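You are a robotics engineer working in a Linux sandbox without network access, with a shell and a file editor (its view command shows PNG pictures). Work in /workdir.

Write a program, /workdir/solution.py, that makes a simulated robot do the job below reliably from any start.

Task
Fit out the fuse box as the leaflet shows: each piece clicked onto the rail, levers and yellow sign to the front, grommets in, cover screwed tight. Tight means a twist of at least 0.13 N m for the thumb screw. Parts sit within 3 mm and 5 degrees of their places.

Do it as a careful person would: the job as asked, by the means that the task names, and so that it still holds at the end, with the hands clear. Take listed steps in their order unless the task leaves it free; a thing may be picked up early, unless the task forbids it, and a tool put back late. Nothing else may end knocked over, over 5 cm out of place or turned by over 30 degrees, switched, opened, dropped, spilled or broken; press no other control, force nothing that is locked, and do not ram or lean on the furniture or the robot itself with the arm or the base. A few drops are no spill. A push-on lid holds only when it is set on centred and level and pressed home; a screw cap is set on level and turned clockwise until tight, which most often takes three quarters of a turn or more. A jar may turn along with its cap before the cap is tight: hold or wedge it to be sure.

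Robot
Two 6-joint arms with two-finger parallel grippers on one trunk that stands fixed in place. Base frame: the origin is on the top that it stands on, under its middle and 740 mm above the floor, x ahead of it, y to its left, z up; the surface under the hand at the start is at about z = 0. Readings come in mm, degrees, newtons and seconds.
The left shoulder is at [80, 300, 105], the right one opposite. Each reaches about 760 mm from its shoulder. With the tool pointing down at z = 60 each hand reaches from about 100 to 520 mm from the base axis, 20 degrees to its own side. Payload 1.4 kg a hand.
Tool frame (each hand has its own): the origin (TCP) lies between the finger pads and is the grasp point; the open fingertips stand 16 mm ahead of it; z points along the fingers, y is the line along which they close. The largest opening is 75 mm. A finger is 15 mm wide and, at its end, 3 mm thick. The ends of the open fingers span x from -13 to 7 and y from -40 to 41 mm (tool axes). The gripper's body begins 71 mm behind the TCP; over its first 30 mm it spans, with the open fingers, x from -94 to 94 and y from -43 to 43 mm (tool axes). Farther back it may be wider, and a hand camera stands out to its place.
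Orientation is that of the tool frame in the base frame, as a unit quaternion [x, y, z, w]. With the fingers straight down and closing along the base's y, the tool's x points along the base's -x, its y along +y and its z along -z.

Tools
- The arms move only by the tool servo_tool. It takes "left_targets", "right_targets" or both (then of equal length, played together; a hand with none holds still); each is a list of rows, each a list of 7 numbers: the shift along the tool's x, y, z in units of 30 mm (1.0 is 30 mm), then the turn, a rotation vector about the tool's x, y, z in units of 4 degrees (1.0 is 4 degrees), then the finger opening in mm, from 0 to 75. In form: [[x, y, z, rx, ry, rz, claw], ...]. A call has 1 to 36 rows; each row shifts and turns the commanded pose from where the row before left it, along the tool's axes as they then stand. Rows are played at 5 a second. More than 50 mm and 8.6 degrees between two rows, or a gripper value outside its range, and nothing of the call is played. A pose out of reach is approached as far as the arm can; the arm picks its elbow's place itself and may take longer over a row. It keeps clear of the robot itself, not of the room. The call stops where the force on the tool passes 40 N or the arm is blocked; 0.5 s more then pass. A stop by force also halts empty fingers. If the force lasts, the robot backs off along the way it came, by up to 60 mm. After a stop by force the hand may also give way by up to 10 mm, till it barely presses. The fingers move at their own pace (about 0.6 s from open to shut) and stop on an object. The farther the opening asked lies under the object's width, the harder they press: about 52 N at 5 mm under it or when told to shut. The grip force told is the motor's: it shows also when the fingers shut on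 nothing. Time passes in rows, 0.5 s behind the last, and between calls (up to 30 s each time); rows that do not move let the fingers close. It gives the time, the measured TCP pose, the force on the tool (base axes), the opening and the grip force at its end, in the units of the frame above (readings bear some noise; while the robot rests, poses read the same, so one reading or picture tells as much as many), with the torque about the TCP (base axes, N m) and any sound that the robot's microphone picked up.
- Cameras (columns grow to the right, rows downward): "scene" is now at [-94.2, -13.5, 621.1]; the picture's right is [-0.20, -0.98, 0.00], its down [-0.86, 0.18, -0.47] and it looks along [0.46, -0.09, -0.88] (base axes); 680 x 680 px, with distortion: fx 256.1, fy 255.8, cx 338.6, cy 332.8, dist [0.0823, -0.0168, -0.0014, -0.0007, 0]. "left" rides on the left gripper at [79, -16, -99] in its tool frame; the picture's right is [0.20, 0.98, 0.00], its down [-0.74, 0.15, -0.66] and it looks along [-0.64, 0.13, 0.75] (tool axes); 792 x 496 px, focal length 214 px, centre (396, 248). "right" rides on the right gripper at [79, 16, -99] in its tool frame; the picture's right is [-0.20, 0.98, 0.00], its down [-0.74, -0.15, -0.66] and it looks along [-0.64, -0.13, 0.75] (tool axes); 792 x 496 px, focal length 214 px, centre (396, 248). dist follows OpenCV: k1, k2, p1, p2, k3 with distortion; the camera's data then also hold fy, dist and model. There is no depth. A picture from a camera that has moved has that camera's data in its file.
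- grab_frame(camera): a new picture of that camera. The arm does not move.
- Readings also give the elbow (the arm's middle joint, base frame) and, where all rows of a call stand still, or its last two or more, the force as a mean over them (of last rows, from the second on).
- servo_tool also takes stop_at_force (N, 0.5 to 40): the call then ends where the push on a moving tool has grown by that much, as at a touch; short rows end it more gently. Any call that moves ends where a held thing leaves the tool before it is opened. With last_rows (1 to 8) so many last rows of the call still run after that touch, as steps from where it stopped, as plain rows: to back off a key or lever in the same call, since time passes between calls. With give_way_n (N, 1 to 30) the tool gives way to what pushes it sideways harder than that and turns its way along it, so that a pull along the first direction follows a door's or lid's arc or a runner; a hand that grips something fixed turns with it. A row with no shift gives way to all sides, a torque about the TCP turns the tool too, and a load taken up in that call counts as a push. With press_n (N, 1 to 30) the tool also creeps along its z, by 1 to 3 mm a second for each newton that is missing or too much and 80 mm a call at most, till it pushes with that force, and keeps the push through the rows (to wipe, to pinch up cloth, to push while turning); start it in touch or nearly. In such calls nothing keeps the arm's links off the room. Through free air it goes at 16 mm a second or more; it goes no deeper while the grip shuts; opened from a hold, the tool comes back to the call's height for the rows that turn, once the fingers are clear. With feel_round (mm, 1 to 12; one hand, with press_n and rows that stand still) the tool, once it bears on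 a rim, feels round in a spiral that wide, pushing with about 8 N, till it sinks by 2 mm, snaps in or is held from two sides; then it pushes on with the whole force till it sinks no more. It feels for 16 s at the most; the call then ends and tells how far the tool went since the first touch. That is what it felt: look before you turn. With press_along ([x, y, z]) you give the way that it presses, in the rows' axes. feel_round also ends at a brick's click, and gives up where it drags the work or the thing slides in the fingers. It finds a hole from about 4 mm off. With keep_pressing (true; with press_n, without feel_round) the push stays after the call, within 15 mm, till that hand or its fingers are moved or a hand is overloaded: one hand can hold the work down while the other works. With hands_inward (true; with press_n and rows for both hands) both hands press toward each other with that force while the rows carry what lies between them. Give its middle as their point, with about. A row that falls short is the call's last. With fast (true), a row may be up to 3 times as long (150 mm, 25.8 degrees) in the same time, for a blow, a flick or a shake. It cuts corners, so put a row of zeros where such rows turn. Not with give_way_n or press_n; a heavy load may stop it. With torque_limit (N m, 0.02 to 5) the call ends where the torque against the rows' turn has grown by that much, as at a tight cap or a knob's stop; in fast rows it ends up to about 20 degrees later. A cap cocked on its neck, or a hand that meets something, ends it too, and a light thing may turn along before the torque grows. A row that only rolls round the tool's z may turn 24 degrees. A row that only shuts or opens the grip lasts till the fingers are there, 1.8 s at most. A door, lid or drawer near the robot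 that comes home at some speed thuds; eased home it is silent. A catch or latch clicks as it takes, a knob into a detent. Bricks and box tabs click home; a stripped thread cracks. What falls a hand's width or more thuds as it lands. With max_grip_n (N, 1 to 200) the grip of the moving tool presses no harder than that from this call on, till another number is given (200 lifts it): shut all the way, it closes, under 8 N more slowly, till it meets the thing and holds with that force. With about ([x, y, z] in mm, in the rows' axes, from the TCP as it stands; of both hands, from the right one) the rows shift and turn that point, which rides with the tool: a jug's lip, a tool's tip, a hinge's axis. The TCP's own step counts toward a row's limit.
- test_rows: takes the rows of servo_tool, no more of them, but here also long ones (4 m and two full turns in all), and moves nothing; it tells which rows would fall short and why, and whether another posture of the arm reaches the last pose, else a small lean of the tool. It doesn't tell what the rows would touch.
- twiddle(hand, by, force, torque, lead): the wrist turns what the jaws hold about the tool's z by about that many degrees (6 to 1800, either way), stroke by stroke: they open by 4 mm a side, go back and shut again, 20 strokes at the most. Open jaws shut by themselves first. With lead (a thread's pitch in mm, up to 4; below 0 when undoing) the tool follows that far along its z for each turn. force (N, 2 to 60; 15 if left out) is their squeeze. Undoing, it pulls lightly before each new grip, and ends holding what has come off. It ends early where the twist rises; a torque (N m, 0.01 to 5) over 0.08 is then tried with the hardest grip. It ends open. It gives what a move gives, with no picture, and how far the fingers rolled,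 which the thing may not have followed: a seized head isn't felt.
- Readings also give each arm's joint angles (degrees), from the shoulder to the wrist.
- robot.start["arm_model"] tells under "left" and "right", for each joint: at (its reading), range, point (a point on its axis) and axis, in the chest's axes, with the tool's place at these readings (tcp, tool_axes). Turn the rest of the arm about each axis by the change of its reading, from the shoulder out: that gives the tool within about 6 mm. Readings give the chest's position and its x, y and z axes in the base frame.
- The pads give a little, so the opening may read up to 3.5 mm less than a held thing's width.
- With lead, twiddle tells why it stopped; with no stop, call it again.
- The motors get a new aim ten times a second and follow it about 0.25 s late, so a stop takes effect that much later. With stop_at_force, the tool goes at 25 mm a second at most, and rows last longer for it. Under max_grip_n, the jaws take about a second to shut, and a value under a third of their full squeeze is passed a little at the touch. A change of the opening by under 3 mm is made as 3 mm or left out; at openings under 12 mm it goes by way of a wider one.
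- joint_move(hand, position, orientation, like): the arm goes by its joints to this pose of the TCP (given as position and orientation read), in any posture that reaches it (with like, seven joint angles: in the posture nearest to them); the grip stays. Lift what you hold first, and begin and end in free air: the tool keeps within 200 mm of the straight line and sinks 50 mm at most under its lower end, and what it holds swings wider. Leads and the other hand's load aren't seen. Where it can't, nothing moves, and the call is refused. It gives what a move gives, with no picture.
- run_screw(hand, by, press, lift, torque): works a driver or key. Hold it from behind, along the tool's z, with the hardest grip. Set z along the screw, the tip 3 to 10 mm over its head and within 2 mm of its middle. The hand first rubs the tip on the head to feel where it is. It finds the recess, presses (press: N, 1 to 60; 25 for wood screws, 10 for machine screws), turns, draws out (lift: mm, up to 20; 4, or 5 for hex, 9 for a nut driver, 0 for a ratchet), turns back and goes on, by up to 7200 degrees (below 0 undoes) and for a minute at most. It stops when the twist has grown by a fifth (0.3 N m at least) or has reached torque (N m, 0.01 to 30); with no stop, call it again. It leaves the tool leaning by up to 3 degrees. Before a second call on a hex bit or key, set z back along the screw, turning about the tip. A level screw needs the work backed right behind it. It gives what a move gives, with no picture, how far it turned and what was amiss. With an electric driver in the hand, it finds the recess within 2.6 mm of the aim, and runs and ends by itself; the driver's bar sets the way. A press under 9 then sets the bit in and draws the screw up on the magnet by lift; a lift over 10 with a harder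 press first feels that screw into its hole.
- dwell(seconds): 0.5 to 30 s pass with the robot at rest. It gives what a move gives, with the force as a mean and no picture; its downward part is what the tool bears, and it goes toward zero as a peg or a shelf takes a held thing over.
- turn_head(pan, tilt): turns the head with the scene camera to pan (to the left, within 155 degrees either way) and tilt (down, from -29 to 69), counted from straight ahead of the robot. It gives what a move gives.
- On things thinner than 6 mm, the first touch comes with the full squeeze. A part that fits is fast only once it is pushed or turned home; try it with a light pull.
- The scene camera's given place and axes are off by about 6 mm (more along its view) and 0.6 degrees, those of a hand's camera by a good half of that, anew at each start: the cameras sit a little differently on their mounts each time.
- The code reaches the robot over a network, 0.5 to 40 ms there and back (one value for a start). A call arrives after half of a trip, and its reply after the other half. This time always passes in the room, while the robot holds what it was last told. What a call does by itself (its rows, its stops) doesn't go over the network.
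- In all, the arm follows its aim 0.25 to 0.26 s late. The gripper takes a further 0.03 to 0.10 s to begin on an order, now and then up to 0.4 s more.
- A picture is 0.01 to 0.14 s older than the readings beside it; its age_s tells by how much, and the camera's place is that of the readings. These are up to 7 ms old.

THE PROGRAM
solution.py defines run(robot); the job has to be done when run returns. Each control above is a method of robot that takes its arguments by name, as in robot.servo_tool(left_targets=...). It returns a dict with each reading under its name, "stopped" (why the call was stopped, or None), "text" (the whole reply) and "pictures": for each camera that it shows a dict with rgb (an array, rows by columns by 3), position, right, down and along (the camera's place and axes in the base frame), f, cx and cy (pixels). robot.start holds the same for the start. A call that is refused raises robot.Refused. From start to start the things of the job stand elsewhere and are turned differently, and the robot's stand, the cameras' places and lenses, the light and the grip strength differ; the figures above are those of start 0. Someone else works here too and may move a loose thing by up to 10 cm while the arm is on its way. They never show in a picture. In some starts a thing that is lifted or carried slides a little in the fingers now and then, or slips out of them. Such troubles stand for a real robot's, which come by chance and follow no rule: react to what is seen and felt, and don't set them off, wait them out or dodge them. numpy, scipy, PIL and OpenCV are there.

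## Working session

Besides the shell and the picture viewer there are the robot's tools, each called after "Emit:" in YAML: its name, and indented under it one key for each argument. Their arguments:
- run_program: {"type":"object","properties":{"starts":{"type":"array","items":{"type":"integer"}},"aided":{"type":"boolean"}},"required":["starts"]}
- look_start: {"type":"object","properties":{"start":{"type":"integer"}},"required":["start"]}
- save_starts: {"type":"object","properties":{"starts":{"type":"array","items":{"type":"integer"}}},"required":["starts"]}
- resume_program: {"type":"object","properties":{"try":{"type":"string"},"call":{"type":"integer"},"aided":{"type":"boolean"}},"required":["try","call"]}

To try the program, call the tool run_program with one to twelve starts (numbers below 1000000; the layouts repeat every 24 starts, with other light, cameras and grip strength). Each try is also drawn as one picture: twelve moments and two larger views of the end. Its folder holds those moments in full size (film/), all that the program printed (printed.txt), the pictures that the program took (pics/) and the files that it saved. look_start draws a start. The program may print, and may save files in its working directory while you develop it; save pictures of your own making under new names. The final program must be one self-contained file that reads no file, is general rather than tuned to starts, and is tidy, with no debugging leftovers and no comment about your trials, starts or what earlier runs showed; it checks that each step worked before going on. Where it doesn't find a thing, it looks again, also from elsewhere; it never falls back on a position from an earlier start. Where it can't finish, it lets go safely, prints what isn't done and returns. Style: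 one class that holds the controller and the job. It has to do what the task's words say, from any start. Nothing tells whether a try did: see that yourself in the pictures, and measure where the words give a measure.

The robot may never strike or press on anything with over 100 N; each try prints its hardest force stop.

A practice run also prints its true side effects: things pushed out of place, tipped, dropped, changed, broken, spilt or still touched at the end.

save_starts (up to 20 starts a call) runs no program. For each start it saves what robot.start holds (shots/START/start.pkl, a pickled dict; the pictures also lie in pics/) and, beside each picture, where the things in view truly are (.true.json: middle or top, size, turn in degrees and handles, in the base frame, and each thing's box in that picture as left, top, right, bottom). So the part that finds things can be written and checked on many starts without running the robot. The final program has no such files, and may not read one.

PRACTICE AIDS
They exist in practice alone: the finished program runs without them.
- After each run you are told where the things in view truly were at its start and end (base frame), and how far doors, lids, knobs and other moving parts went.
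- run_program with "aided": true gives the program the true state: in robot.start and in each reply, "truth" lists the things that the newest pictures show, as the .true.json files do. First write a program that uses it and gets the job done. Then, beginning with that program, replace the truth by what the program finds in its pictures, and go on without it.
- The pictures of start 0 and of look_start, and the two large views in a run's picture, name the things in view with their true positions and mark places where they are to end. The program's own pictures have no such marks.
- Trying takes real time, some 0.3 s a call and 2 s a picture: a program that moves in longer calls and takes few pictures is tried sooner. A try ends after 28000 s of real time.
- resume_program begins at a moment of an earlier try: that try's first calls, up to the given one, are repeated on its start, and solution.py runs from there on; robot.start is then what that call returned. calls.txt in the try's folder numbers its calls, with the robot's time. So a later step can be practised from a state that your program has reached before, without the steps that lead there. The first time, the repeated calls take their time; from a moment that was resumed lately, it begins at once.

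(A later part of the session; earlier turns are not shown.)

Emit:
run_program:
  starts: [13,1,8,11,14,16,17,18,21,22,23]
  aided: true

```text
start 13: the program ran to its end; ended at 1875 s after 979 calls; force stops 0; side effects: none; picture: runs/041_start13/film.png
truly, at the start (base frame, mm): cable grommet middle [301.0, -96.0, 13.0], turned 1.0 degrees; cable grommet middle [356.0, -81.0, 13.0], turned 98.0 degrees; fuse box cover middle [315.0, 91.0, 10.0], turned 2.0 degrees; isolator middle [409.0, 600.0, 18.0], turned -147.0 degrees; trip switch middle [410.0, 839.0, 18.0], turned 174.0 degrees; cooker trip middle [102.0, 747.0, 9.0], turned -50.0 degrees; ring trip middle [305.0, 635.0, 9.0], turned 150.0 degrees; heater trip middle [294.0, 745.0, 9.0], turned -94.0 degrees; shed trip middle [24.0, 549.0, 9.0], turned -20.0 degrees; lighting trip middle [156.0, 576.0, 9.0], turned 175.0 degrees; lighting trip middle [434.0, 468.0, 9.0], turned -174.0 degrees; blanking piece middle [206.0, 874.0, 9.0], turned 21.0 degrees; thumb screw middle [220.0, -63.0, 19.0], turned -90.0 degrees; thumb screw middle [190.0, -102.0, 10.0], turned 58.0 degrees; leaflet middle [579.0, 400.0, 133.0], turned -90.0 degrees
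truly, at the end (base frame, mm): fuse box cover middle [284.0, 350.0, 80.0], turned -90.0 degrees; isolator middle [285.0, 269.0, 55.0], turned -90.0 degrees; trip switch middle [285.0, 305.0, 55.0], turned -90.0 degrees; cooker trip middle [285.0, 332.0, 55.0], turned -90.0 degrees; ring trip middle [285.0, 350.0, 55.0], turned -90.0 degrees; heater trip middle [285.0, 368.0, 55.0], turned -90.0 degrees; shed trip middle [285.0, 386.0, 55.0], turned -90.0 degrees; lighting trip middle [285.0, 404.0, 55.0], turned -90.0 degrees; lighting trip middle [285.0, 422.0, 55.0], turned -90.0 degrees; thumb screw middle [285.0, 482.0, 78.0], turned -20.0 degrees; thumb screw middle [285.0, 218.0, 79.0], turned 110.0 degrees
726 t1270 DRAG thumb screw [ 174.4 -117.4] [-24.7  24.7] lean 0 ytilt  | The fuse box is fitted out. | 979 t1875 END cpu 299

start 1: the program ran to its end; ended at 1732 s after 918 calls; force stops 0; side effects: none; picture: runs/041_start1/film.png
truly, at the start (base frame, mm): cable grommet middle [290.0, -65.0, 13.0], turned -117.0 degrees; cable grommet middle [394.0, -54.0, 13.0], turned -104.0 degrees; fuse box cover middle [273.0, 69.0, 10.0], turned 3.0 degrees; isolator middle [338.0, 661.0, 18.0], turned -94.0 degrees; trip switch middle [462.0, 697.0, 18.0], turned 58.0 degrees; cooker trip middle [223.0, 728.0, 9.0], turned 6.0 degrees; ring trip middle [422.0, 546.0, 9.0], turned -6.0 degrees; heater trip middle [95.0, 520.0, 9.0], turned -138.0 degrees; shed trip middle [74.0, 659.0, 9.0], turned -124.0 degrees; lighting trip middle [163.0, 855.0, 9.0], turned -72.0 degrees; lighting trip middle [303.0, 766.0, 9.0], turned -164.0 degrees; blanking piece middle [268.0, 558.0, 31.0], turned 71.0 degrees; thumb screw middle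 [220.0, -63.0, 19.0], turned -90.0 degrees; thumb screw middle [220.0, -117.0, 19.0], turned -90.0 degrees; leaflet middle [579.0, 400.0, 133.0], turned -90.0 degrees
truly, at the end (base frame, mm): fuse box cover middle [285.0, 350.0, 80.0], turned -90.0 degrees; isolator middle [285.0, 269.0, 55.0], turned -90.0 degrees; trip switch middle [285.0, 305.0, 55.0], turned -90.0 degrees; cooker trip middle [285.0, 332.0, 55.0], turned -90.0 degrees; ring trip middle [285.0, 350.0, 55.0], turned -90.0 degrees; heater trip middle [285.0, 368.0, 55.0], turned -90.0 degrees; shed trip middle [285.0, 386.0, 55.0], turned -90.0 degrees; lighting trip middle [285.0, 422.0, 55.0], turned -90.0 degrees; lighting trip middle [285.0, 404.0, 55.0], turned -90.0 degrees; blanking piece middle [285.0, 440.0, 51.0], turned 90.0 degrees; thumb screw middle [285.0, 482.0, 79.0], turned -149.0 degrees; thumb screw middle [285.0, 218.0, 79.0], turned -119.0 degrees
The fuse box is fitted out. | 918 t1732 END cpu 369

start 8: the program ran to its end; ended at 2559 s after 1337 calls; force stops 0; side effects: none; picture: runs/041_start8/film.png
truly, at the start (base frame, mm): cable grommet middle [449.0, -86.0, 13.0], turned -139.0 degrees; cable grommet middle [288.0, -95.0, 13.0], turned -107.0 degrees; fuse box cover middle [347.0, 52.0, 10.0], turned -2.0 degrees; isolator middle [482.0, 694.0, 18.0], turned 90.0 degrees; trip switch middle [146.0, 873.0, 18.0], turned 99.0 degrees; cooker trip middle [85.0, 741.0, 9.0], turned -160.0 degrees; ring trip middle [143.0, 544.0, 9.0], turned 115.0 degrees; heater trip middle [476.0, 803.0, 9.0], turned 163.0 degrees; shed trip middle [287.0, 687.0, 9.0], turned -94.0 degrees; lighting trip middle [366.0, 584.0, 9.0], turned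 84.0 degrees; lighting trip middle [302.0, 814.0, 9.0], turned -109.0 degrees; blanking piece middle [172.0, 651.0, 31.0], turned -72.0 degrees; thumb screw middle [220.0, -63.0, 19.0], turned -90.0 degrees; thumb screw middle [220.0, -117.0, 19.0], turned -90.0 degrees; leaflet middle [565.0, 381.0, 133.0], turned -89.0 degrees
truly, at the end (base frame, mm): fuse box cover middle [285.0, 350.0, 80.0], turned -90.0 degrees; isolator middle [285.0, 269.0, 55.0], turned -90.0 degrees; trip switch middle [285.0, 305.0, 55.0], turned -90.0 degrees; cooker trip middle [285.0, 332.0, 55.0], turned -90.0 degrees; ring trip middle [285.0, 350.0, 55.0], turned -90.0 degrees; thumb screw middle [334.0, 477.0, 84.0], turned 146.0 degrees; leaflet middle [565.0, 381.0, 133.0], turned -89.0 degrees
the green lighting trip is not where it was. | the thumb screw slipped out. | no thumb screw is to be seen. x2 | the thumb screw is not where it was. | no thumb screw is to be seen. x5 | Stopped: no more tries. | 1337 t2559 END cpu 488

start 11: the program ran to its end; ended at 1795 s after 939 calls; force stops 0; side effects: none; picture: runs/041_start11/film.png
truly, at the start (base frame, mm): cable grommet middle [407.0, -67.0, 13.0], turned -98.0 degrees; cable grommet middle [343.0, -91.0, 13.0], turned -106.0 degrees; fuse box cover middle [317.0, 47.0, 10.0], turned -2.0 degrees; isolator middle [383.0, 585.0, 18.0], turned 132.0 degrees; trip switch middle [492.0, 789.0, 18.0], turned -109.0 degrees; cooker trip middle [414.0, 393.0, 9.0], turned 91.0 degrees; ring trip middle [414.0, 671.0, 9.0], turned -15.0 degrees; heater trip middle [135.0, 703.0, 9.0], turned 44.0 degrees; shed trip middle [250.0, 735.0, 9.0], turned -168.0 degrees; lighting trip middle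 [34.0, 516.0, 9.0], turned -27.0 degrees; lighting trip middle [257.0, 864.0, 9.0], turned 107.0 degrees; blanking piece middle [270.0, 618.0, 9.0], turned 166.0 degrees; thumb screw middle [220.0, -63.0, 19.0], turned -90.0 degrees; thumb screw middle [220.0, -117.0, 19.0], turned -90.0 degrees; leaflet middle [579.0, 400.0, 133.0], turned -90.0 degrees
truly, at the end (base frame, mm): fuse box cover middle [285.0, 350.0, 80.0], turned -90.0 degrees; isolator middle [285.0, 269.0, 55.0], turned -90.0 degrees; trip switch middle [285.0, 305.0, 55.0], turned -90.0 degrees; cooker trip middle [285.0, 332.0, 55.0], turned -90.0 degrees; ring trip middle [285.0, 350.0, 55.0], turned -90.0 degrees; heater trip middle [285.0, 368.0, 55.0], turned -90.0 degrees; shed trip middle [285.0, 386.0, 55.0], turned -90.0 degrees; lighting trip middle [285.0, 404.0, 55.0], turned -90.0 degrees; lighting trip middle [285.0, 422.0, 55.0], turned -90.0 degrees; blanking piece middle [285.0, 440.0, 51.0], turned -90.0 degrees; thumb screw middle [285.0, 482.0, 79.0], turned 15.0 degrees; thumb screw middle [285.0, 218.0, 79.0], turned -101.0 degrees
the green lighting trip did not stay as it was set down. | The fuse box is fitted out. | 939 t1795 END cpu 290

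start 14: the program ran to its end; ended at 1867 s after 974 calls; force stops 0; side effects: none; picture: runs/041_start14/film.png
truly, at the start (base frame, mm): cable grommet middle [288.0, -62.0, 13.0], turned -66.0 degrees; cable grommet middle [436.0, -73.0, 13.0], turned -84.0 degrees; fuse box cover middle [336.0, 75.0, 10.0], turned 3.0 degrees; isolator middle [111.0, 502.0, 18.0], turned 21.0 degrees; trip switch middle [321.0, 684.0, 18.0], turned 109.0 degrees; cooker trip middle [278.0, 565.0, 9.0], turned -100.0 degrees; ring trip middle [114.0, 791.0, 9.0], turned -158.0 degrees; heater trip middle [255.0, 850.0, 9.0], turned -106.0 degrees; shed trip middle [98.0, 660.0, 9.0], turned 62.0 degrees; lighting trip middle [424.0, 378.0, 9.0], turned 35.0 degrees; lighting trip middle [435.0, 509.0, 9.0], turned 11.0 degrees; blanking piece middle [469.0, 689.0, 9.0], turned 121.0 degrees; thumb screw middle [220.0, -63.0, 19.0], turned -90.0 degrees; thumb screw middle [220.0, -117.0, 19.0], turned -90.0 degrees; leaflet middle [579.0, 400.0, 133.0], turned -90.0 degrees
truly, at the end (base frame, mm): fuse box cover middle [285.0, 349.0, 80.0], turned -90.0 degrees; isolator middle [285.0, 269.0, 55.0], turned -90.0 degrees; trip switch middle [285.0, 305.0, 55.0], turned -90.0 degrees; cooker trip middle [285.0, 332.0, 55.0], turned -90.0 degrees; ring trip middle [285.0, 350.0, 55.0], turned -90.0 degrees; heater trip middle [285.0, 368.0, 55.0], turned -90.0 degrees; shed trip middle [285.0, 386.0, 55.0], turned -90.0 degrees; lighting trip middle [285.0, 404.0, 55.0], turned -90.0 degrees; lighting trip middle [285.0, 422.0, 55.0], turned -90.0 degrees; blanking piece middle [285.0, 440.0, 51.0], turned -90.0 degrees; thumb screw middle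 [285.0, 482.0, 79.0], turned -154.0 degrees; thumb screw middle [285.0, 218.0, 79.0], turned -87.0 degrees
the green lighting trip slipped out. | The fuse box is fitted out. | 974 t1867 END cpu 368

start 16: the program ran to its end; ended at 1724 s after 922 calls; force stops 0; side effects: none; picture: runs/041_start16/film.png
truly, at the start (base frame, mm): cable grommet middle [415.0, -105.0, 13.0], turned 7.0 degrees; cable grommet middle [360.0, -122.0, 13.0], turned -107.0 degrees; fuse box cover middle [393.0, 51.0, 10.0], turned -2.0 degrees; isolator middle [294.0, 665.0, 18.0], turned 100.0 degrees; trip switch middle [264.0, 568.0, 18.0], turned -94.0 degrees; cooker trip middle [67.0, 689.0, 9.0], turned -179.0 degrees; ring trip middle [79.0, 477.0, 9.0], turned 18.0 degrees; heater trip middle [536.0, 692.0, 9.0], turned 126.0 degrees; shed trip middle [396.0, 430.0, 35.0], turned 154.0 degrees; lighting trip middle [316.0, 897.0, 9.0], turned 148.0 degrees; lighting trip middle [413.0, 628.0, 9.0], turned -97.0 degrees; blanking piece middle [409.0, 757.0, 9.0], turned -45.0 degrees; thumb screw middle [220.0, -63.0, 19.0], turned -90.0 degrees; thumb screw middle [220.0, -117.0, 19.0], turned -90.0 degrees; leaflet middle [585.0, 384.0, 133.0], turned -91.0 degrees
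truly, at the end (base frame, mm): fuse box cover middle [285.0, 351.0, 80.0], turned -90.0 degrees; isolator middle [285.0, 269.0, 55.0], turned -90.0 degrees; trip switch middle [285.0, 305.0, 55.0], turned -90.0 degrees; cooker trip middle [285.0, 332.0, 55.0], turned -90.0 degrees; ring trip middle [285.0, 350.0, 55.0], turned -90.0 degrees; heater trip middle [285.0, 368.0, 55.0], turned -90.0 degrees; shed trip middle [285.0, 386.0, 55.0], turned -90.0 degrees; lighting trip middle [285.0, 422.0, 55.0], turned -90.0 degrees; lighting trip middle [285.0, 404.0, 55.0], turned -90.0 degrees; blanking piece middle [285.0, 440.0, 51.0], turned -90.0 degrees; thumb screw middle [285.0, 482.0, 79.0], turned 153.0 degrees; thumb screw middle [285.0, 218.0, 79.0], turned -61.0 degrees
The fuse box is fitted out. | 922 t1724 END cpu 302

start 17: the program ran to its end; ended at 1607 s after 898 calls; force stops 0; side effects: none; picture: runs/041_start17/film.png
truly, at the start (base frame, mm): cable grommet middle [273.0, -167.0, 13.0], turned -105.0 degrees; cable grommet middle [229.0, -116.0, 13.0], turned 58.0 degrees; fuse box cover middle [285.0, 9.0, 10.0], turned -1.0 degrees; isolator middle [279.0, 566.0, 18.0], turned 81.0 degrees; trip switch middle [189.0, 522.0, 35.0], turned -12.0 degrees; cooker trip middle [213.0, 667.0, 9.0], turned -176.0 degrees; ring trip middle [55.0, 488.0, 9.0], turned -166.0 degrees; heater trip middle [67.0, 607.0, 9.0], turned -13.0 degrees; shed trip middle [469.0, 605.0, 9.0], turned 75.0 degrees; lighting trip middle [59.0, 758.0, 9.0], turned 110.0 degrees; lighting trip middle [445.0, 770.0, 9.0], turned 6.0 degrees; blanking piece middle [265.0, 776.0, 9.0], turned -68.0 degrees; thumb screw middle [170.0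, -113.0, 19.0], turned -90.0 degrees; thumb screw middle [170.0, -167.0, 19.0], turned -90.0 degrees; leaflet middle [530.0, 331.0, 133.0], turned -92.0 degrees
truly, at the end (base frame, mm): fuse box cover middle [235.0, 300.0, 80.0], turned -90.0 degrees; isolator middle [235.0, 219.0, 55.0], turned -90.0 degrees; trip switch middle [235.0, 255.0, 55.0], turned -90.0 degrees; cooker trip middle [235.0, 282.0, 55.0], turned -90.0 degrees; ring trip middle [235.0, 300.0, 55.0], turned -90.0 degrees; heater trip middle [235.0, 318.0, 55.0], turned -90.0 degrees; thumb screw middle [235.0, 168.0, 79.0], turned -75.0 degrees
the purple ring trip is not where it was. | The fuse box is fitted out. | 898 t1607 END cpu 198

start 18: the program ran to its end; ended at 1744 s after 995 calls; force stops 0; side effects: none; picture: runs/041_start18/film.png
truly, at the start (base frame, mm): cable grommet middle [292.0, -102.0, 13.0], turned -127.0 degrees; cable grommet middle [372.0, -99.0, 13.0], turned 90.0 degrees; fuse box cover middle [264.0, 87.0, 10.0], turned 0.0 degrees; isolator middle [409.0, 826.0, 18.0], turned 125.0 degrees; trip switch middle [319.0, 631.0, 18.0], turned 21.0 degrees; cooker trip middle [-1.0, 438.0, 9.0], turned 43.0 degrees; ring trip middle [154.0, 828.0, 9.0], turned -97.0 degrees; heater trip middle [412.0, 506.0, 9.0], turned 7.0 degrees; shed trip middle [123.0, 445.0, 9.0], turned -142.0 degrees; lighting trip middle [138.0, 623.0, 9.0], turned 34.0 degrees; lighting trip middle [442.0, 684.0, 9.0], turned -5.0 degrees; blanking piece middle [197.0, 751.0, 31.0], turned -75.0 degrees; thumb screw middle [301.0, -31.0, 10.0], turned 14.0 degrees; thumb screw middle [220.0, -117.0, 19.0], turned -90.0 degrees; leaflet middle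 [577.0, 413.0, 133.0], turned -89.0 degrees
truly, at the end (base frame, mm): cable grommet middle [358.0, 290.0, 56.0], turned -90.0 degrees; fuse box cover middle [285.0, 350.0, 80.0], turned -90.0 degrees; isolator middle [285.0, 269.0, 55.0], turned -90.0 degrees; trip switch middle [285.0, 305.0, 55.0], turned -90.0 degrees; cooker trip middle [285.0, 332.0, 55.0], turned -90.0 degrees; ring trip middle [285.0, 350.0, 55.0], turned -90.0 degrees; heater trip middle [285.0, 368.0, 55.0], turned -90.0 degrees; shed trip middle [285.0, 386.0, 55.0], turned -90.0 degrees; lighting trip middle [285.0, 404.0, 55.0], turned -90.0 degrees; lighting trip middle [285.0, 422.0, 55.0], turned -90.0 degrees; blanking piece middle [285.0, 440.0, 51.0], turned -90.0 degrees; thumb screw middle [285.0, 218.0, 79.0], turned -102.0 degrees
the red isolator slipped out. | 148 t288 DRAG red isolator [359.6 798.5] [-23.3 -86.9] lean 32 ytilt 0 | the green lighting trip slipped out. | The fuse box is fitted out. | 995 t1744 END cpu 243

start 21: the program ran to its end; ended at 4598 s after 1085 calls; force stops 0; side effects: none; picture: runs/041_start21/film.png
truly, at the start (base frame, mm): cable grommet middle [295.0, -116.0, 13.0], turned 6.0 degrees; cable grommet middle [449.0, -43.0, 13.0], turned -32.0 degrees; fuse box cover middle [342.0, 84.0, 10.0], turned 6.0 degrees; isolator middle [348.0, 818.0, 18.0], turned 68.0 degrees; trip switch middle [402.0, 538.0, 18.0], turned -94.0 degrees; cooker trip middle [152.0, 862.0, 9.0], turned -52.0 degrees; ring trip middle [140.0, 568.0, 9.0], turned -120.0 degrees; heater trip middle [275.0, 595.0, 9.0], turned 44.0 degrees; shed trip middle [99.0, 437.0, 9.0], turned -158.0 degrees; lighting trip middle [340.0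, 683.0, 9.0], turned -45.0 degrees; lighting trip middle [103.0, 729.0, 9.0], turned -51.0 degrees; blanking piece middle [500.0, 706.0, 9.0], turned 100.0 degrees; thumb screw middle [220.0, -63.0, 19.0], turned -90.0 degrees; thumb screw middle [220.0, -117.0, 19.0], turned -90.0 degrees; leaflet middle [580.0, 407.0, 133.0], turned -88.0 degrees
truly, at the end (base frame, mm): cable grommet middle [358.0, 290.0, 56.0], turned -90.0 degrees; cable grommet middle [358.0, 410.0, 56.0], turned 90.0 degrees; fuse box cover middle [342.0, 84.0, 10.0], turned 6.0 degrees; isolator middle [294.0, 682.0, 28.0], turned 40.0 degrees; trip switch middle [402.0, 538.0, 18.0], turned -94.0 degrees; cooker trip middle [152.0, 862.0, 9.0], turned -52.0 degrees; ring trip middle [140.0, 568.0, 9.0], turned -120.0 degrees; heater trip middle [278.0, 588.0, 9.0], turned 37.0 degrees; shed trip middle [99.0, 437.0, 9.0], turned -158.0 degrees; lighting trip middle [368.0, 695.0, 9.0], turned -121.0 degrees; lighting trip middle [103.0, 729.0, 9.0], turned -51.0 degrees; blanking piece middle [500.0, 706.0, 9.0], turned 100.0 degrees; thumb screw middle [220.0, -63.0, 19.0], turned -90.0 degrees; thumb screw middle [220.0, -117.0, 19.0], turned -90.0 degrees
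the cable grommet is not where it was. | the red isolator slipped out. x2 | no red isolator is to be seen. x4 | the red isolator is not where it was. | no red isolator is to be seen. | Stopped: no more tries. | 1085 t4598 END cpu 2944

start 22: the program ran to its end; ended at 2236 s after 1137 calls; force stops 0; side effects: none; picture: runs/041_start22/film.png
truly, at the start (base frame, mm): cable grommet middle [273.0, -63.0, 13.0], turned -89.0 degrees; cable grommet middle [400.0, -130.0, 13.0], turned 173.0 degrees; fuse box cover middle [258.0, 64.0, 10.0], turned 8.0 degrees; isolator middle [327.0, 592.0, 18.0], turned -141.0 degrees; trip switch middle [482.0, 672.0, 18.0], turned -78.0 degrees; cooker trip middle [76.0, 467.0, 9.0], turned 180.0 degrees; ring trip middle [231.0, 781.0, 9.0], turned -116.0 degrees; heater trip middle [515.0, 788.0, 9.0], turned -146.0 degrees; shed trip middle [365.0, 773.0, 9.0], turned -4.0 degrees; lighting trip middle [238.0, 653.0, 9.0], turned 162.0 degrees; lighting trip middle [11.0, 602.0, 9.0], turned 135.0 degrees; blanking piece middle [352.0, 897.0, 9.0], turned 47.0 degrees; thumb screw middle [220.0, -63.0, 19.0], turned -90.0 degrees; thumb screw middle [220.0, -117.0, 19.0], turned -90.0 degrees; leaflet middle [568.0, 396.0, 133.0], turned -89.0 degrees
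truly, at the end (base frame, mm): fuse box cover middle [284.0, 351.0, 80.0], turned -90.0 degrees; isolator middle [285.0, 269.0, 55.0], turned -90.0 degrees; trip switch middle [285.0, 305.0, 55.0], turned -90.0 degrees; cooker trip middle [285.0, 332.0, 55.0], turned -90.0 degrees; ring trip middle [285.0, 350.0, 55.0], turned -90.0 degrees; heater trip middle [285.0, 368.0, 55.0], turned -90.0 degrees; shed trip middle [285.0, 386.0, 55.0], turned -90.0 degrees; lighting trip middle [285.0, 404.0, 55.0], turned -90.0 degrees; lighting trip middle [285.0, 422.0, 55.0], turned -90.0 degrees; blanking piece middle [285.0, 440.0, 51.0], turned -90.0 degrees; thumb screw middle [285.0, 482.0, 78.0], turned 125.0 degrees; thumb screw middle [285.0, 218.0, 79.0], turned -94.0 degrees
129 t363 DRAG cable grommet [271.9 -52.9] [30.3 17.5] lean 0 ytilt -0. | the cable grommet is not where it was drawn to. | 680 t1216 DRAG blanking piece [334.9 879. ] [ -65.  -112.6] lean 44 yt | the screw does not get tight. | The fuse box is fitted out. | 1137 t2236 END cpu 348

start 23: the program ran to its end; ended at 28 s after 20 calls; force stops 0; side effects: none; picture: runs/041_start23/film.png
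truly, at the start (base frame, mm): cable grommet middle [329.0, -54.0, 13.0], turned -100.0 degrees; cable grommet middle [424.0, -95.0, 13.0], turned -80.0 degrees; fuse box cover middle [334.0, 84.0, 10.0], turned 4.0 degrees; isolator middle [330.0, 613.0, 18.0], turned 8.0 degrees; trip switch middle [134.0, 655.0, 18.0], turned -66.0 degrees; cooker trip middle [141.0, 501.0, 35.0], turned 101.0 degrees; ring trip middle [440.0, 674.0, 9.0], turned -87.0 degrees; heater trip middle [429.0, 566.0, 9.0], turned -8.0 degrees; shed trip middle [126.0, 763.0, 9.0], turned 175.0 degrees; lighting trip middle [246.0, 801.0, 9.0], turned 70.0 degrees; lighting trip middle [239.0, 588.0, 9.0], turned -3.0 degrees; blanking piece middle [397.0, 781.0, 9.0], turned 88.0 degrees; thumb screw middle [220.0, -63.0, 19.0], turned -90.0 degrees; thumb screw middle [243.0, -136.0, 10.0], turned 24.0 degrees; leaflet middle [579.0, 400.0, 133.0], turned -90.0 degrees
truly, at the end (base frame, mm): cable grommet middle [329.0, -54.0, 13.0], turned -100.0 degrees; cable grommet middle [424.0, -95.0, 13.0], turned -80.0 degrees; fuse box cover middle [334.0, 84.0, 10.0], turned 4.0 degrees; isolator middle [330.0, 613.0, 18.0], turned 8.0 degrees; trip switch middle [134.0, 655.0, 18.0], turned -66.0 degrees; cooker trip middle [141.0, 501.0, 35.0], turned 101.0 degrees; ring trip middle [440.0, 674.0, 9.0], turned -87.0 degrees; heater trip middle [429.0, 566.0, 9.0], turned -8.0 degrees; lighting trip middle [239.0, 588.0, 9.0], turned -3.0 degrees; blanking piece middle [397.0, 781.0, 9.0], turned 88.0 degrees; thumb screw middle [220.0, -63.0, 19.0], turned -90.0 degrees; thumb screw middle [243.0, -136.0, 10.0], turned 24.0 degrees; leaflet middle [579.0, 400.0, 133.0], turned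 -90.0 degrees
Stopped: the box is not to be seen. | 20 t28 END cpu 6
```

```bash
cd /workdir; cat runs/041_start23/log.txt | head -20; echo ======; grep -n "CHECKPOINT s12" -A60 runs/041_start8/log.txt | cut -c1-190 | head -90
```

```text
Stopped: the box is not to be seen.
Not done: cable grommet, cable grommet, red isolator, yellow trip switch, orange cooker trip, purple ring trip, blue heater trip, black shed trip, green lighting trip, green lighting trip, blanking piece, tightening a screw, cover, thumb screw, thumb screw, tightening a screw, tightening a screw.
16 t17 RECOVER None held False w 75.1 tool [ 250.  -299.2  282.6]
20 t28 END cpu 6
======
298:716 t1130 CHECKPOINT s12 call 716
299-716 t1130 plan thumb screw left cost 5.4 lean 0 w 18.6 final 0.4s
300-716 t1130 plan thumb screw left cost 5.2 lean 0 w 18.6 final 0.2s
301-716 t1130 plan thumb screw left cost 5.2 lean 0 w 18.6 final 0.3s
302-719 t1136 #95 see screw holder True 0.90 moved [ 1.3  0.4 -0.  -0.4  0.   0.2] facing 0.0 
303-719 t1136 #95 see thumb screw True 0.59 moved [-0.1  1.1 -0.4  0.  -0.1  0. ] facing 0.0 TRUE [220.0, -63.0, 19.0] y-90 t0 err [ 3.7  6.5 -0.9]
304-719 t1136 #95 see screw holder True 0.90 moved [ 0.  0.  0. -0.  0. -0.] facing 0.0 
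305-719 t1136 #95 see thumb screw True 0.76 moved [ 0.2 -0.1  0.5  0.2 -0.4 -0. ] facing 0.0 TRUE [220.0, -117.0, 19.0] y-90 t0 err [ 4.   6.5 -0.6]
306-729 t1152 #96 grip 0.83 n65 [ 0.3  0.2 -1.4 -0.  -1.   0. ] w 18.1
307-732 t1157 over [-1.3  0.5 14.5  0.3  9.5  0. ] lag [ 1.4 -0.4  0.8] F [-1.3, -1.4, -1.5] w 18.1
308-733 t1158 touch [-0.7  1.1  7.8  0.4  9.4 -0.1] lag [-0.   0.1 -0.7] F [-0.7, -1.0, -0.2] w 18.1
309-   [734] STOP stopped in row 3 (left hand): the held thing left the tool; the commanded pose is now the measured one
310-Trying again: the thumb screw slipped out.
311-734 t1160 RECOVER thumb screw held False w 0.0 tool [281.7 495.4  97.5]
312-735 t1160   truth [([335.0, 476.0, 84.0], 145.0, 91), ([220.0, -117.0, 19.0], -90.0, 0)]
313-744 t1172 plan thumb screw left cost 5.4 lean 0 w 18.6 final 0.3s
314-747 t1179 #100 see screw holder True 0.86 moved [ 0.4 -0.7 -0.2  0.1 -0.1  0.1] facing 0.0 
315-747 t1179 #100 see thumb screw True 0.72 moved [ 0.9 -0.5 -0.5  0.1 -0.1  0. ] facing 0.0 TRUE [220.0, -117.0, 19.0] y-90 t0 err [ 5.   6.5 -1. ]
316-756 t1194 #101 grip 0.89 n70 [ 0.3  0.2 -4.4  0.   0.1  0. ] w 18.0
317-761 t1200 over [-1.4  0.1 14.3  0.  10.2 -0.1] lag [ 0.2 -0.2  1.9] F [1.3, 0.6, -1.2] w 18.0
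318-762 t1202 touch [-1.  -0.6  9.2 -0.2 10.3 -0.1] lag [-0.5  0.3 -1.9] F [0.0, 0.1, 1.1] w 18.0
319-763 t1203 hook [ 2.5 -0.5  6.8 -0.3  9.4 -0.2] lag [ 7.8 -5.2 -3.7] F [-3.8, 1.8, 0.1] w 18.0
320-764 t1205 level [ 1.7 -0.5  6.7 -0.2 -0.2  0.1] lag [ 4.2 -4.5 -4.6] F [-1.8, -0.6, 2.6] w 18.0
321-773 t1215 down [-0.4  0.   5.1  0.2  0.1 14.9] lag [ 0.3 -2.8 -6.2] F [2.1, 3.2, 5.7] w 18.0
322-775 t1218 turned [ -0.2  -0.4   4.5  -0.2  -0.  -24.8] lag [-0.2 -1.  -1.2] F [-1.6, 0.1, 0.0] w 18.0
323-776 t1220 pull [  0.8   0.    4.9  -0.2  -0.2 -24.8] lag [ 2.5  6.7 14. ] F [-3.5, -0.9, -9.9] w 18.0
324-779 t1224 CHECKPOINT s13 call 779
325-785 t1240   stand 0.08/10/0.26
326-785 t1240 #103 id [250.2 -74.5] 24 -> None | 
327-785 t1240   stand 0.08/10/0.26
328-788 t1252 #104 leaflet 103 TRUE [565.0, 381.0, 133.0] y-89 t0 err [ 4.8  8.3 -0.5]
329-791 t1258 #105 leaflet 119 
330-791 t1258 #105 see screw holder True 0.89 moved [-1.   0.5  0.3  0.2  0.2 -0. ] facing 0.0 
331-791 t1258   stand 0.24/31/0.47
332-791 t1258   stand 0.10/13/0.18
333-846 t1377 #119 see screw holder True 0.92 moved [ 0.5  0.4 -0.5 -0.1 -0.1  0. ] facing 0.0 
334-846 t1377   stand 0.08/10/-0.29
335-846 t1377   stand 0.12/15/-0.23
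336-851 t1396 #120 id [-49.5 147.6] 39 -> None | 
337-851 t1396 #120 id [-55.7  84.7] 21 -> None | cabl 0.47/64/0.36/0.1 thum 0.55/86/0.46/0.0
338-Trying again: no thumb screw is to be seen.
339-851 t1396 RECOVER None held False w 31.9 tool [-59.8 371.5 135.2]
340-867 t1440 #124 see screw holder True 0.68 moved [-0.   1.8  0.6  0.7 -0.1 -0.2] facing 0.0 
341-867 t1440   stand 0.15/16/0.30
342-867 t1440 #124 id [249.9 -74.9] 56 -> None | 
343-867 t1440   stand 0.15/16/0.30
344-871 t1449   stand 0.05/7/0.11
345-871 t1449 #125 id [257.  -58.7] 31 -> None | 
346-871 t1449   stand 0.05/7/0.11
347-879 t1476 #127 id [243.9 -69.2] 17 -> None | 
348-890 t1506 #130 see screw holder True 0.89 moved [ 0.9 -2.2  0.  -0.7  0.2  0.1] facing 0.0 
349-904 t1530 #134 id [454.6 417. ] 13 -> None | 
350-907 t1544 #135 id [462.2 539. ] 19 -> None | blan 0.52/148/0.41/1.0
351-Trying again: no thumb screw is to be seen.
352-929 t1588 RECOVER None held False w 52.0 tool [ 593.1 -127.4  253.8]
353-939 t1613   stand 0.06/7/0.28
354-939 t1613 #143 id [250.5 -68.2] 42 -> None | 
355-939 t1613   stand 0.06/7/0.28
356-945 t1629 #145 see screw holder True 0.85 moved [-1.3  0.3 -0.2  0.2 -0.1  0.3] facing 0.0 
357-945 t1629   stand 0.30/34/0.21
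358-945 t1629   stand 0.09/11/0.11
```

```bash
cd /workdir; sed -n 290,490p src/4_class.py
```

```text
        lengths = norm(nodes[:, None] - nodes, axis=2) + 10
        free = set()
        for _ in range(500):
            onward, chain = dijkstra(lengths, indices=1, return_predecessors=True)[1], [0]
            if onward[0] < 0:
                break
            while chain[-1] != 1:
                chain.append(onward[chain[-1]])
            for a, b in set(zip(chain, chain[1:])) - free:
                if all(self.room(leg(nodes[a], nodes[b])[::every]).min() >= need for every in (7, 1)):
                    free.add((a, b))
                else:
                    lengths[a, b] = lengths[b, a] = 0
            if free.issuperset(zip(chain, chain[1:])):
                return nodes[chain[1:]]
        raise RuntimeError('no free way for the arm')

    def way_up(self, pose, room=11):
        """The part of the column over a pose that it takes to get into the clear."""
        path = np.vstack([self.inverse(pose)[0], self.column(pose, 130)])
        rooms = self.room(path)
        return path[:np.argmax(rooms >= min(room, rooms.max())) + 1]

    def travel(self, goal, pace=1.0):
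        """Takes the hand to a pose by a free way, coming down on it where the room is tight."""
        self.chart(floor=LYING)
        if not self.arm.exact:
            self.glide(self.way_up(self.tool()), .5)
            self.take_aim()
        up, down = self.way_up(self.forward(self.aimed())), self.way_up(goal)[::-1]
        self.glide([*up, *self.route(up[-1], down[0])], pace)
        self.take_aim()
        if len(down) > 1 or apart(self.tool(), goal)[0] > 3:
            self.glide(down, .4)
        if apart(self.tool(), goal)[0] > 14:
            self.arm.exact = False
            raise RuntimeError('the hand did not arrive')

    # ------------------------------------------------------------ looking

    def look(self):
        """A view from the working hand."""
        arm = self.arm
        picture = self.robot.grab_frame(camera=self.hand)['pictures'][self.hand]
        motors = self.motors_at(camera_pose(picture) @ inv(arm.given_mount))
        tool = self.forward(self.true_joints(motors))
        view = make_view(picture, tool @ arm.mount)
        view.motors, view.tool = motors, tool
        view.own = [(gripper(self.hand, round(self.width)), tool)] + self.robot_bodies(self.hand)
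        if self.held:
            self.held.pose = tool @ self.grip
        return view

    def robot_bodies(self, looking=None):
        """The robot's own shapes with their poses, without the hand that looks."""
        fixed, *limbs, hand_shape = robot_shapes()
        bodies = [(shape, np.eye(4)) for shape in fixed]
        for hand, arm in self.arms.items():
            frames = [arm.stand @ frame for frame in links(hand, inverse(hand, self.read_pose(hand))[0] + arm.zero)]
            bodies += list(zip(limbs, frames)) + [(hand_shape, frames[-1])] * (hand != looking)
        return bodies

    def look_round(self):
        """Views from the head, to both sides and ahead."""
        views = []
        for pan in (-55, 0, 55):
            self.reading = self.robot.turn_head(pan=pan, tilt=55)
            picture = self.robot.grab_frame(camera='scene')['pictures']['scene']
            views.append(make_view(picture, camera_pose(picture)))
            views[-1].own = self.robot_bodies()
        return views

    def find_bench(self, views):
        """Finds the bench as a rectangle of one colour round the mast, and the walls beside it."""
        xs, ys = (np.arange(low, low + CELL * size, 8) for low, size in zip(CHART_CORNER, CHART_SIZE))
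        points = grid(xs, ys, (0,))
        colours = np.full((len(views), len(points), 3), np.nan)
        for view, row in zip(views, colours):
            seen = in_sight(view, points, view.own, 5)
            row[seen] = colours_at(view, points[seen])
            row -= np.nanmedian(row[norm(points - (60, 0, 0), axis=1) < 170], 0)
        light, tint = colours.mean(2), np.ptp(colours, axis=2)
        plain = ((light > -.7) & (light < .45) & (tint < .09)).any(0)
        votes = np.where(plain, 1, np.where(np.isnan(light).all(0), -.02, -.5))
        self.bench = max((rectangle(points, votes, angle) for angle in range(90)), key=lambda found: found.votes)
        for k in range(4):
            side, reach = self.bench.pose @ turn(Z, 90 * k), self.bench.reach
            fars, along = np.arange(60, reach[k] + 21, 5), np.linspace(-reach[k - 1], reach[(k + 1) % 4], 60)
            steps = [self.step_across(views, carry(side, grid((far - 12, far + 12), along, (0,)))) for far in fars]
            if max(steps) > .17:
                reach[k] = fars[np.argmax(steps)]
            out, sideways, _ = carry(inv(side), points).T
            beyond = tint[:, (out > reach[k] + 30) & (out < reach[k] + 160) & (sideways > along[0]) & (sideways < along[-1])]
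            if (beyond < .25).sum() > max(40, 3 * (beyond > .25).sum()):
                self.walls.append(carry(side, grid(reach[k] + (10, 400), along[[0, -1]] + (-300, 300), (0, 999))))

    @staticmethod
    def step_across(views, points):
        """The usual difference in colour between the first and the second half of some points."""
        steps = [np.zeros(10)]
        for view in views:
            seen = in_sight(view, points, view.own).reshape(2, -1).all(0)
            inner, outer = (colours_at(view, row[seen]) for row in points.reshape(2, -1, 3))
            steps.append(norm(outer - inner, axis=1))
        return np.minimum(np.concatenate(steps), .3).mean()

    def on_bench(self, points, inset=0.0):
        local = carry(inv(self.bench.pose), points)[..., :2]
        return (np.concatenate([local, -local], -1) < self.bench.reach - inset).all(-1)

    def bench_points(self, step, height=0.0):
        xs, ys = (np.arange(step / 2 - self.bench.reach[k + 2], self.bench.reach[k], step) for k in (X, Y))
        return carry(self.bench.pose, grid(xs, ys, (height,)))

    def find_large(self, views, kind, places, yaws):
        """Searches the head's views for the box or the leaflet, round each of some places."""
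        shape, fits = model(kind).shape, []
        for place in places:
            around = place + grid(*[np.arange(-160, 161, 40)] * 2, (40,))
            view = max(views, key=lambda view: in_sight(view, around, view.own).sum()
                       - norm(project(view, place) - view.centre) / 100)
            others = self.around(view)
            x, y, *_, yaw = to_vector(search(view, shape, np.eye(4), [place[:2]], yaws, 120, others).pose)
            found = search(view, shape, np.eye(4), (x, y) + grid(BOTH, BOTH) * 60, yaw + np.array([-3, 0, 3]), 70, others)
            fits.append(track(view, shape, found.pose, others, (10, 10, 4, .6, .6, 3)))
        return max(fits, key=lambda result: result.count * result.support)

    def find_box(self, views):
        """Finds the box where its brown plate and brass rail show, and the leaflet behind it."""
        points, warm = self.bench_points(10, 20), 0
        for view in views:
            seen, tint = in_sight(view, points, view.own), np.full(len(points), np.nan)
            tint[seen] = colours_at(view, points[seen]) @ (1, 0, -1)
            warm = warm | (tint > np.nanmedian(np.r_[tint, 0]) + .3)
        points, places = points[(warm > 0) & self.on_bench(points, 60)], []
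        while len(points) and len(places) < 3:
            near = norm(points[:, None] - points, axis=2) < 110
            near = near[near.sum(1).argmax()]
            places.append(points[near].mean(0) * (1, 1, 0))
            points = points[~near]
        box = self.find_large(views, BOX, places, np.arange(0, 180, 6)) if places else None
        if box is None or box.support < .35:
            raise RuntimeError('the box is not to be seen')
        pose = levelled(BOX, box.pose)
        self.things = []
        self.box = self.add(BOX, pose @ MIRROR[int(pose[:3, Y] @ pose[:3, 3] < 0)])
        leaflet = self.find_large(views, LEAFLET, carry(self.box.pose, grid((-150, 50), (250,), (0,))),
                                  to_vector(self.box.pose)[5] + np.arange(-16, 17, 4))
        if leaflet.support < .3:
            raise RuntimeError('the leaflet is not to be seen')
        self.add(LEAFLET, levelled(LEAFLET, leaflet.pose))

    def around(self, view, *skip):
        return view.own + [(thing.shape, thing.pose) for thing in self.others(*skip) if thing.kind != UNKNOWN]

    def find_fingers(self):
        """Finds how the hand's camera really sits, from where it sees the fingers."""
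        arm, views = self.arm, []
        for opening in (30, 75):
            self.set_fingers(opening)
            view = self.look()
            view.pose = shift(z=1000) @ arm.given_mount
            views.append((view, solid(finger_parts(self.hand, self.width), 2),
                          solid(palm_parts(self.hand, self.width), 50)))
        home, steps = shift(z=1000), np.arange(-10, 10.1, 1.25)
        offsets, merit = grid(steps, steps, steps), 0
        for view, fingers, palm in views:
            edges = outline(view, fingers, home, [(palm, home)], 2)
            pixels = project(view, carry(home, edges.points) + offsets[:, None])
            across = sum(sample(slope.mean(2), pixels) * normal for slope, normal in zip(slopes(view, 1.5), edges.normals.T))
            merit = merit + np.clip(across * np.sign(edges.contrast.sum(1)), 0, .5).sum(1)
        start = home @ shift(*offsets[merit.argmax()])
        fits = [fit(view, fingers, home, [(palm, start)], (8, 8, 8, .2, .2, .2), start=start, reaches=(3, 2, 2))
                for view, fingers, palm in views]
        offset = np.linalg.solve(sum(found.information for found in fits),
                                 sum(found.information @ to_vector(inv(home) @ found.pose) for found in fits))
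        arm.mount = inv(from_vector(offset)) @ arm.given_mount

    def calibrate(self):
        """Fits the joints' zeros, the arm's stand and its flange to all sightings of the box."""
        arm = self.arm
        motors, seen, pivots, weights = (np.array(column) for column in zip(*arm.sightings))
        sagging = motors + sag(self.hand, motors)
        spread = np.r_[[3, 1.2, 1.2, 2, 2, 2], [15, 15, 1.5, .6, 1.2], [1, 1, 1, .3, .4, .3]]

        def unpack(errors):
            return errors[:6], about(BASE[self.hand], from_vector([*errors[6:11], 0])), from_vector(errors[11:])

        def misses(step):
            zero, stand, flange = unpack(arm.errors + step)
            camera = stand @ forward(self.hand, sagging + zero) @ flange @ arm.mount
            miss = to_vector(inv(camera @ seen) @ self.box.pose @ pivots)
            return np.r_[(weights @ miss[..., None]).ravel(), (arm.errors + step) / spread]

        arm.errors = arm.errors + least_squares(misses, np.zeros(len(spread)), loss='soft_l1', f_scale=1.5,
                                                x_scale=spread, max_nfev=25).x
        arm.zero, arm.stand, arm.flange = unpack(arm.errors)

    def sight_box(self, view, spread=(1.5, 1.5, 1.5, .4, .4, .4)):
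        """Where the box is in a view. A good sighting is kept for calibration."""
        found = track(view, self.box.shape, self.box.pose, self.around(view, self.box), spread, self.box.pose)
```

```bash
cd /workdir; sed -n 490,672p src/4_class.py
```

```text
        found = track(view, self.box.shape, self.box.pose, self.around(view, self.box), spread, self.box.pose)
        if found.support > .4 and found.count > 80:
            data = found.information - np.diag(np.array(spread) ** -2.0) + 1e-6 * np.eye(6)
            doubt = 4 * inv(data) + np.diag([.35, .35, .35, .1, .1, .1]) ** 2
            self.arm.sightings.append((view.motors, inv(view.pose) @ found.pose @ found.pivot, found.pivot,
                                       np.linalg.cholesky(inv(doubt)).T))
        return found

    def vantages(self, points, distance, count=6000):
        """Joint angles from which the hand's camera might see points; with how well it sees each."""
        middle = points.mean(0) - BASE[self.hand]
        q = self.random.uniform((-55, -45, 35, 0, -55, -110), (55, 70, 150, 84, 55, 110), (count, 6))
        q[:, 0] = np.clip(q[:, 0] + np.degrees(np.arctan2(middle[1], middle[0])), LOWEST[0] + 5, HIGHEST[0] - 5)
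        cameras = self.forward(q) @ self.arm.mount
        local = carry(inv(cameras), points)
        u, v = np.moveaxis(local[..., :2] / np.maximum(local[..., 2:], 1), -1, 0)
        free = (abs(u) < 1.4) & (v > -.95) & (v < np.interp(abs(u), (0, .6, 1.2), (-.22, -.2, .5)))
        steep = unit(cameras[:, None, :3, 3] - points)[..., 2]
        merit = free * np.clip(steep / .7, 0, 1) * np.minimum(distance / np.maximum(norm(local, axis=2), 1), 1)
        self.chart()
        best = np.argsort(-merit.sum(1))[:1200]
        best = best[self.room(q[best]) >= MARGINS[-1]]
        best = best[self.room(q[best] + (0, 3, 0, 0, 0, 0)) >= MARGINS[-1]]
        return q[best], merit[best]

    def prepare(self, hand):
        """Puts a hand to work; the first time, calibrates it on the box."""
        self.hand = hand
        if self.arm.sightings:
            return
        corners = carry(self.box.pose, grid((-150, 0, 150), (-75, 75), (RIM,)))
        q, merit = self.vantages(corners, 300, 20000)
        q = q[merit.sum(1) >= min(.8 * merit.sum(1).max(), np.sort(merit.sum(1))[::-1][:150].min())]
        chosen = [q[0]]
        for _ in range(8):
            chosen.append(q[np.argmax(np.min([norm((q - other) * (1, 1, 1, 1.5, 1.5, .5), axis=1) for other in chosen], 0))])
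        while chosen:
            goal = chosen.pop(np.argmin([abs(other - self.joints()).max() for other in chosen]))
            self.travel(self.forward(goal))
            if self.arm.mount is self.arm.given_mount:
                self.find_fingers()
            before = len(self.arm.sightings)
            self.sight_box(self.look(), (12, 12, 8, 3, 3, 3) if before < 3 else (5, 5, 4, 1.5, 1.5, 1.5))
            if len(self.arm.sightings) > before:
                self.calibrate()
        if len(self.arm.sightings) < 3:
            raise RuntimeError('the hand camera does not find the box')

    def refresh(self, view, thing):
        """Measures a thing on the bench anew. Tells whether it is still there."""
        shape, pose, spread = thing.shape, levelled(thing.kind, thing.pose), ON_BENCH
        for holder in self.loose(HOLDER) if thing.kind == SCREW and pose[Z, Z] > .7 else ():
            ways = apart(holder.pose @ STANDS, pose)[0]
            if ways.min() < 10 and self.refresh(view, holder):
                pose[:3, 3], spread = (holder.pose @ STANDS)[ways.argmin(), :3, 3], IN_HOLDER
        others = self.around(view, thing)
        fits = [track(view, shape, pose, others, spread)]
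        if thing.kind == SCREW and pose[Z, Z] < .7:
            fits.append(search(view, shape, pose, [carry(pose, shape.middle)[:2]], np.arange(0, 360, 15), 15, others))
        fits = [found for found in fits if found.support > ENOUGH.get(thing.kind, .62) - .15]
        if fits:
            thing.pose = max(fits, key=lambda found: found.support + max(likeness(view, shape, found.pose, others), .3)).pose
            self.check_facing(view, thing)
        return bool(fits)

    def sight_leaflet(self, view):
        """Measures the leaflet anew if a view shows more of it than any before."""
        leaflet, = self.loose(LEAFLET)
        found = track(view, leaflet.shape, leaflet.pose, self.around(view, leaflet), (15, 15, 2, .6, .6, 2))
        if found.support > .5 and found.count > max(leaflet.edges, 25):
            leaflet.pose, leaflet.edges = levelled(LEAFLET, found.pose), found.count

    def check_facing(self, view, thing):
        """Weighs which way round a lever or the cover's sign is."""
        if thing.kind == COVER or (thing.kind in CAPS and thing.kind != 'blanking piece'):
            other = thing.pose @ MIRROR[1]
            thing.facing += difference(view, thing.shape, thing.pose, other, self.around(view, thing))
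            if thing.facing < 0:
                thing.pose, thing.facing = other, -thing.facing

    def measure_grip(self, view):
        """Finds how the held thing sits in the fingers."""
        thing = self.held
        pivoted = view.tool @ about((-1, 0, 7), turn(Y, (0, -12, 12, -24, 24))) @ self.grip
        fits = [track(view, thing.shape, pose, self.around(view, thing), IN_HAND, view.tool @ turn(X, 90)) for pose in pivoted]
        found = max(fits, key=lambda result: result.count ** .25 * result.support * (1.3 if result is fits[0] else 1))
        if found.support > .4:
            thing.pose, self.grip = found.pose, inv(view.tool) @ found.pose
        return found

    # ------------------------------------------------------------ finding the things

    def loose(self, *kinds):
        return [thing for thing in self.others(self.held) if thing.kind in (kinds or STOCK) and not thing.seated]

    def missing(self):
        """The kinds of which not all are accounted for."""
        known = [thing.kind for thing in self.things]
        return {kind for kind in STOCK if known.count(kind) < STOCK.count(kind)}

    def stray_points(self, view, margin):
        """Where on the bench a view shows edges that belong to nothing known."""
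        points = on_level(view, strays(view, self.around(view), margin), 10)
        return points[self.on_bench(points, 25 + .045 * norm(points, axis=1, keepdims=True))]

    def surplus(self, thing):
        return [other.kind for other in self.things].count(thing.kind) > STOCK.count(thing.kind)

    def identify(self, view, points):
        """Tries the shapes of the job on what shows these stray edges. Returns the kind and pose that fit best."""
        others, known = self.around(view), [thing.kind for thing in self.things]
        guesses = [(kind, model(kind).shape, *lie) for kind in (WIDE[0], ORDER[3], GROMMET, SCREW)
                   + (COVER,) * (COVER not in known) for lie in model(kind).lies]
        if HOLDER not in known:
            guesses += [(HOLDER, loaded_holder(screws), np.eye(4), 360 if screws == 1 else 180) for screws in range(3)]
        trials, sight = [], unit(points - view.pose[:3, 3])
        for kind, shape, rest, turns in guesses:
            yaws = np.arange(0, turns, min(15, 800 / shape.radius))
            found = search(view, shape, rest, [points.mean(0)[:2]], yaws, max(25, .9 * shape.radius), others)
            shown = in_sight(view, carry(found.pose, shape.corners), others).mean()
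            if found.support < .4 or shown < .65 and kind in (GROMMET, SCREW):
                continue
            if kind in CAPS:
                kind = cap_kind(view, kind, found.pose, others)
                if kind is None:
                    continue
                shape = model(kind).shape
                found = max((fit(view, shape, found.pose @ way, others, ON_BENCH) for way in MIRROR),
                            key=lambda result: result.count * result.support)
            found.kind, found.alike = kind, likeness(view, shape, found.pose, others)
            found.share = (cast([(shape, found.pose)], view.pose[:3, 3], sight, 4).body == 0).mean()
            trials.append(found)
        self.trials = trials
        good = [trial for trial in trials if trial.count > 25 and trial.share > .3 and trial.support > ENOUGH.get(trial.kind, .62)
                and trial.alike > {HOLDER: .3, SCREW: .4}.get(trial.kind, .45) and self.on_bench(trial.pose[:3, 3])]
        return max(good, key=lambda trial: trial.count * trial.support ** 2, default=None)

    def well_seen(self, view, kind, pose, *skip):
        skin = carry(pose, model(kind).skin)
        skin = skin[skin[:, 2] > .6 * skin[:, 2].max()]
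        return plain_to_see(view.pose[:3, 3], skin).all() and in_sight(view, skin, self.around(view, *skip)).mean() > .85

    def find_standing_screws(self, view):
        shape = model(SCREW).shape
        for pose in (holder.pose @ stand for holder in self.loose(HOLDER) for stand in STANDS):
            taken = any(apart(screw.pose, pose)[0] < 8 for screw in self.loose(SCREW))
            if not taken and self.well_seen(view, SCREW, pose):
                found = track(view, shape, pose, self.around(view), (2, 2, 1, .6, .6, .1))
                self.trials = [Record(kind='stand', support=found.support, count=found.count, alike=likeness(view, shape, found.pose, self.around(view)), share=0)]; self.trace('stand', None)
                if found.support > .45 and found.count > 15:
                    self.add(SCREW, found.pose)

    def scan(self, view, place=None, *skip):
        """Checks the known things in a view, or near a place in it, and adds new ones.

        Returns the points that it can make nothing of.
        """
        def near(points, radius):
            return place is None or norm((points - place)[..., :2], axis=-1) < radius

        for thing in self.loose():
            if (near(thing.pose[:3, 3], 130 + thing.shape.radius) and not any(thing is other for other in skip)
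                    and self.well_seen(view, thing.kind, thing.pose, thing)
                    and (self.surplus(thing) and place is None or not self.refresh(view, thing))):
                self.things = self.others(thing)
        puzzles = np.zeros((0, 3))
        for _ in range(16):
            if place is None:
                self.find_standing_screws(view)
            points = self.stray_points(view, 5)
            points = points[plain_to_see(view.pose[:3, 3], points) & ~within(points, puzzles, 3) & near(points, 100)]
            points = points[densest(points, 35)]
            if len(points) < (12 if place is None else 40):
                break
            found = self.identify(view, points)
            if found:
                self.check_facing(view, self.add(found.kind, found.pose))
            else:
                puzzles = np.vstack([puzzles, points])
        return np.vstack([puzzles] + [carry(thing.pose, thing.shape.middle) for thing in self.loose() if self.surplus(thing)])

    def disturbed(self, view, place, thing):
        """Tells whether, besides a thing, something has turned up near a place."""
```

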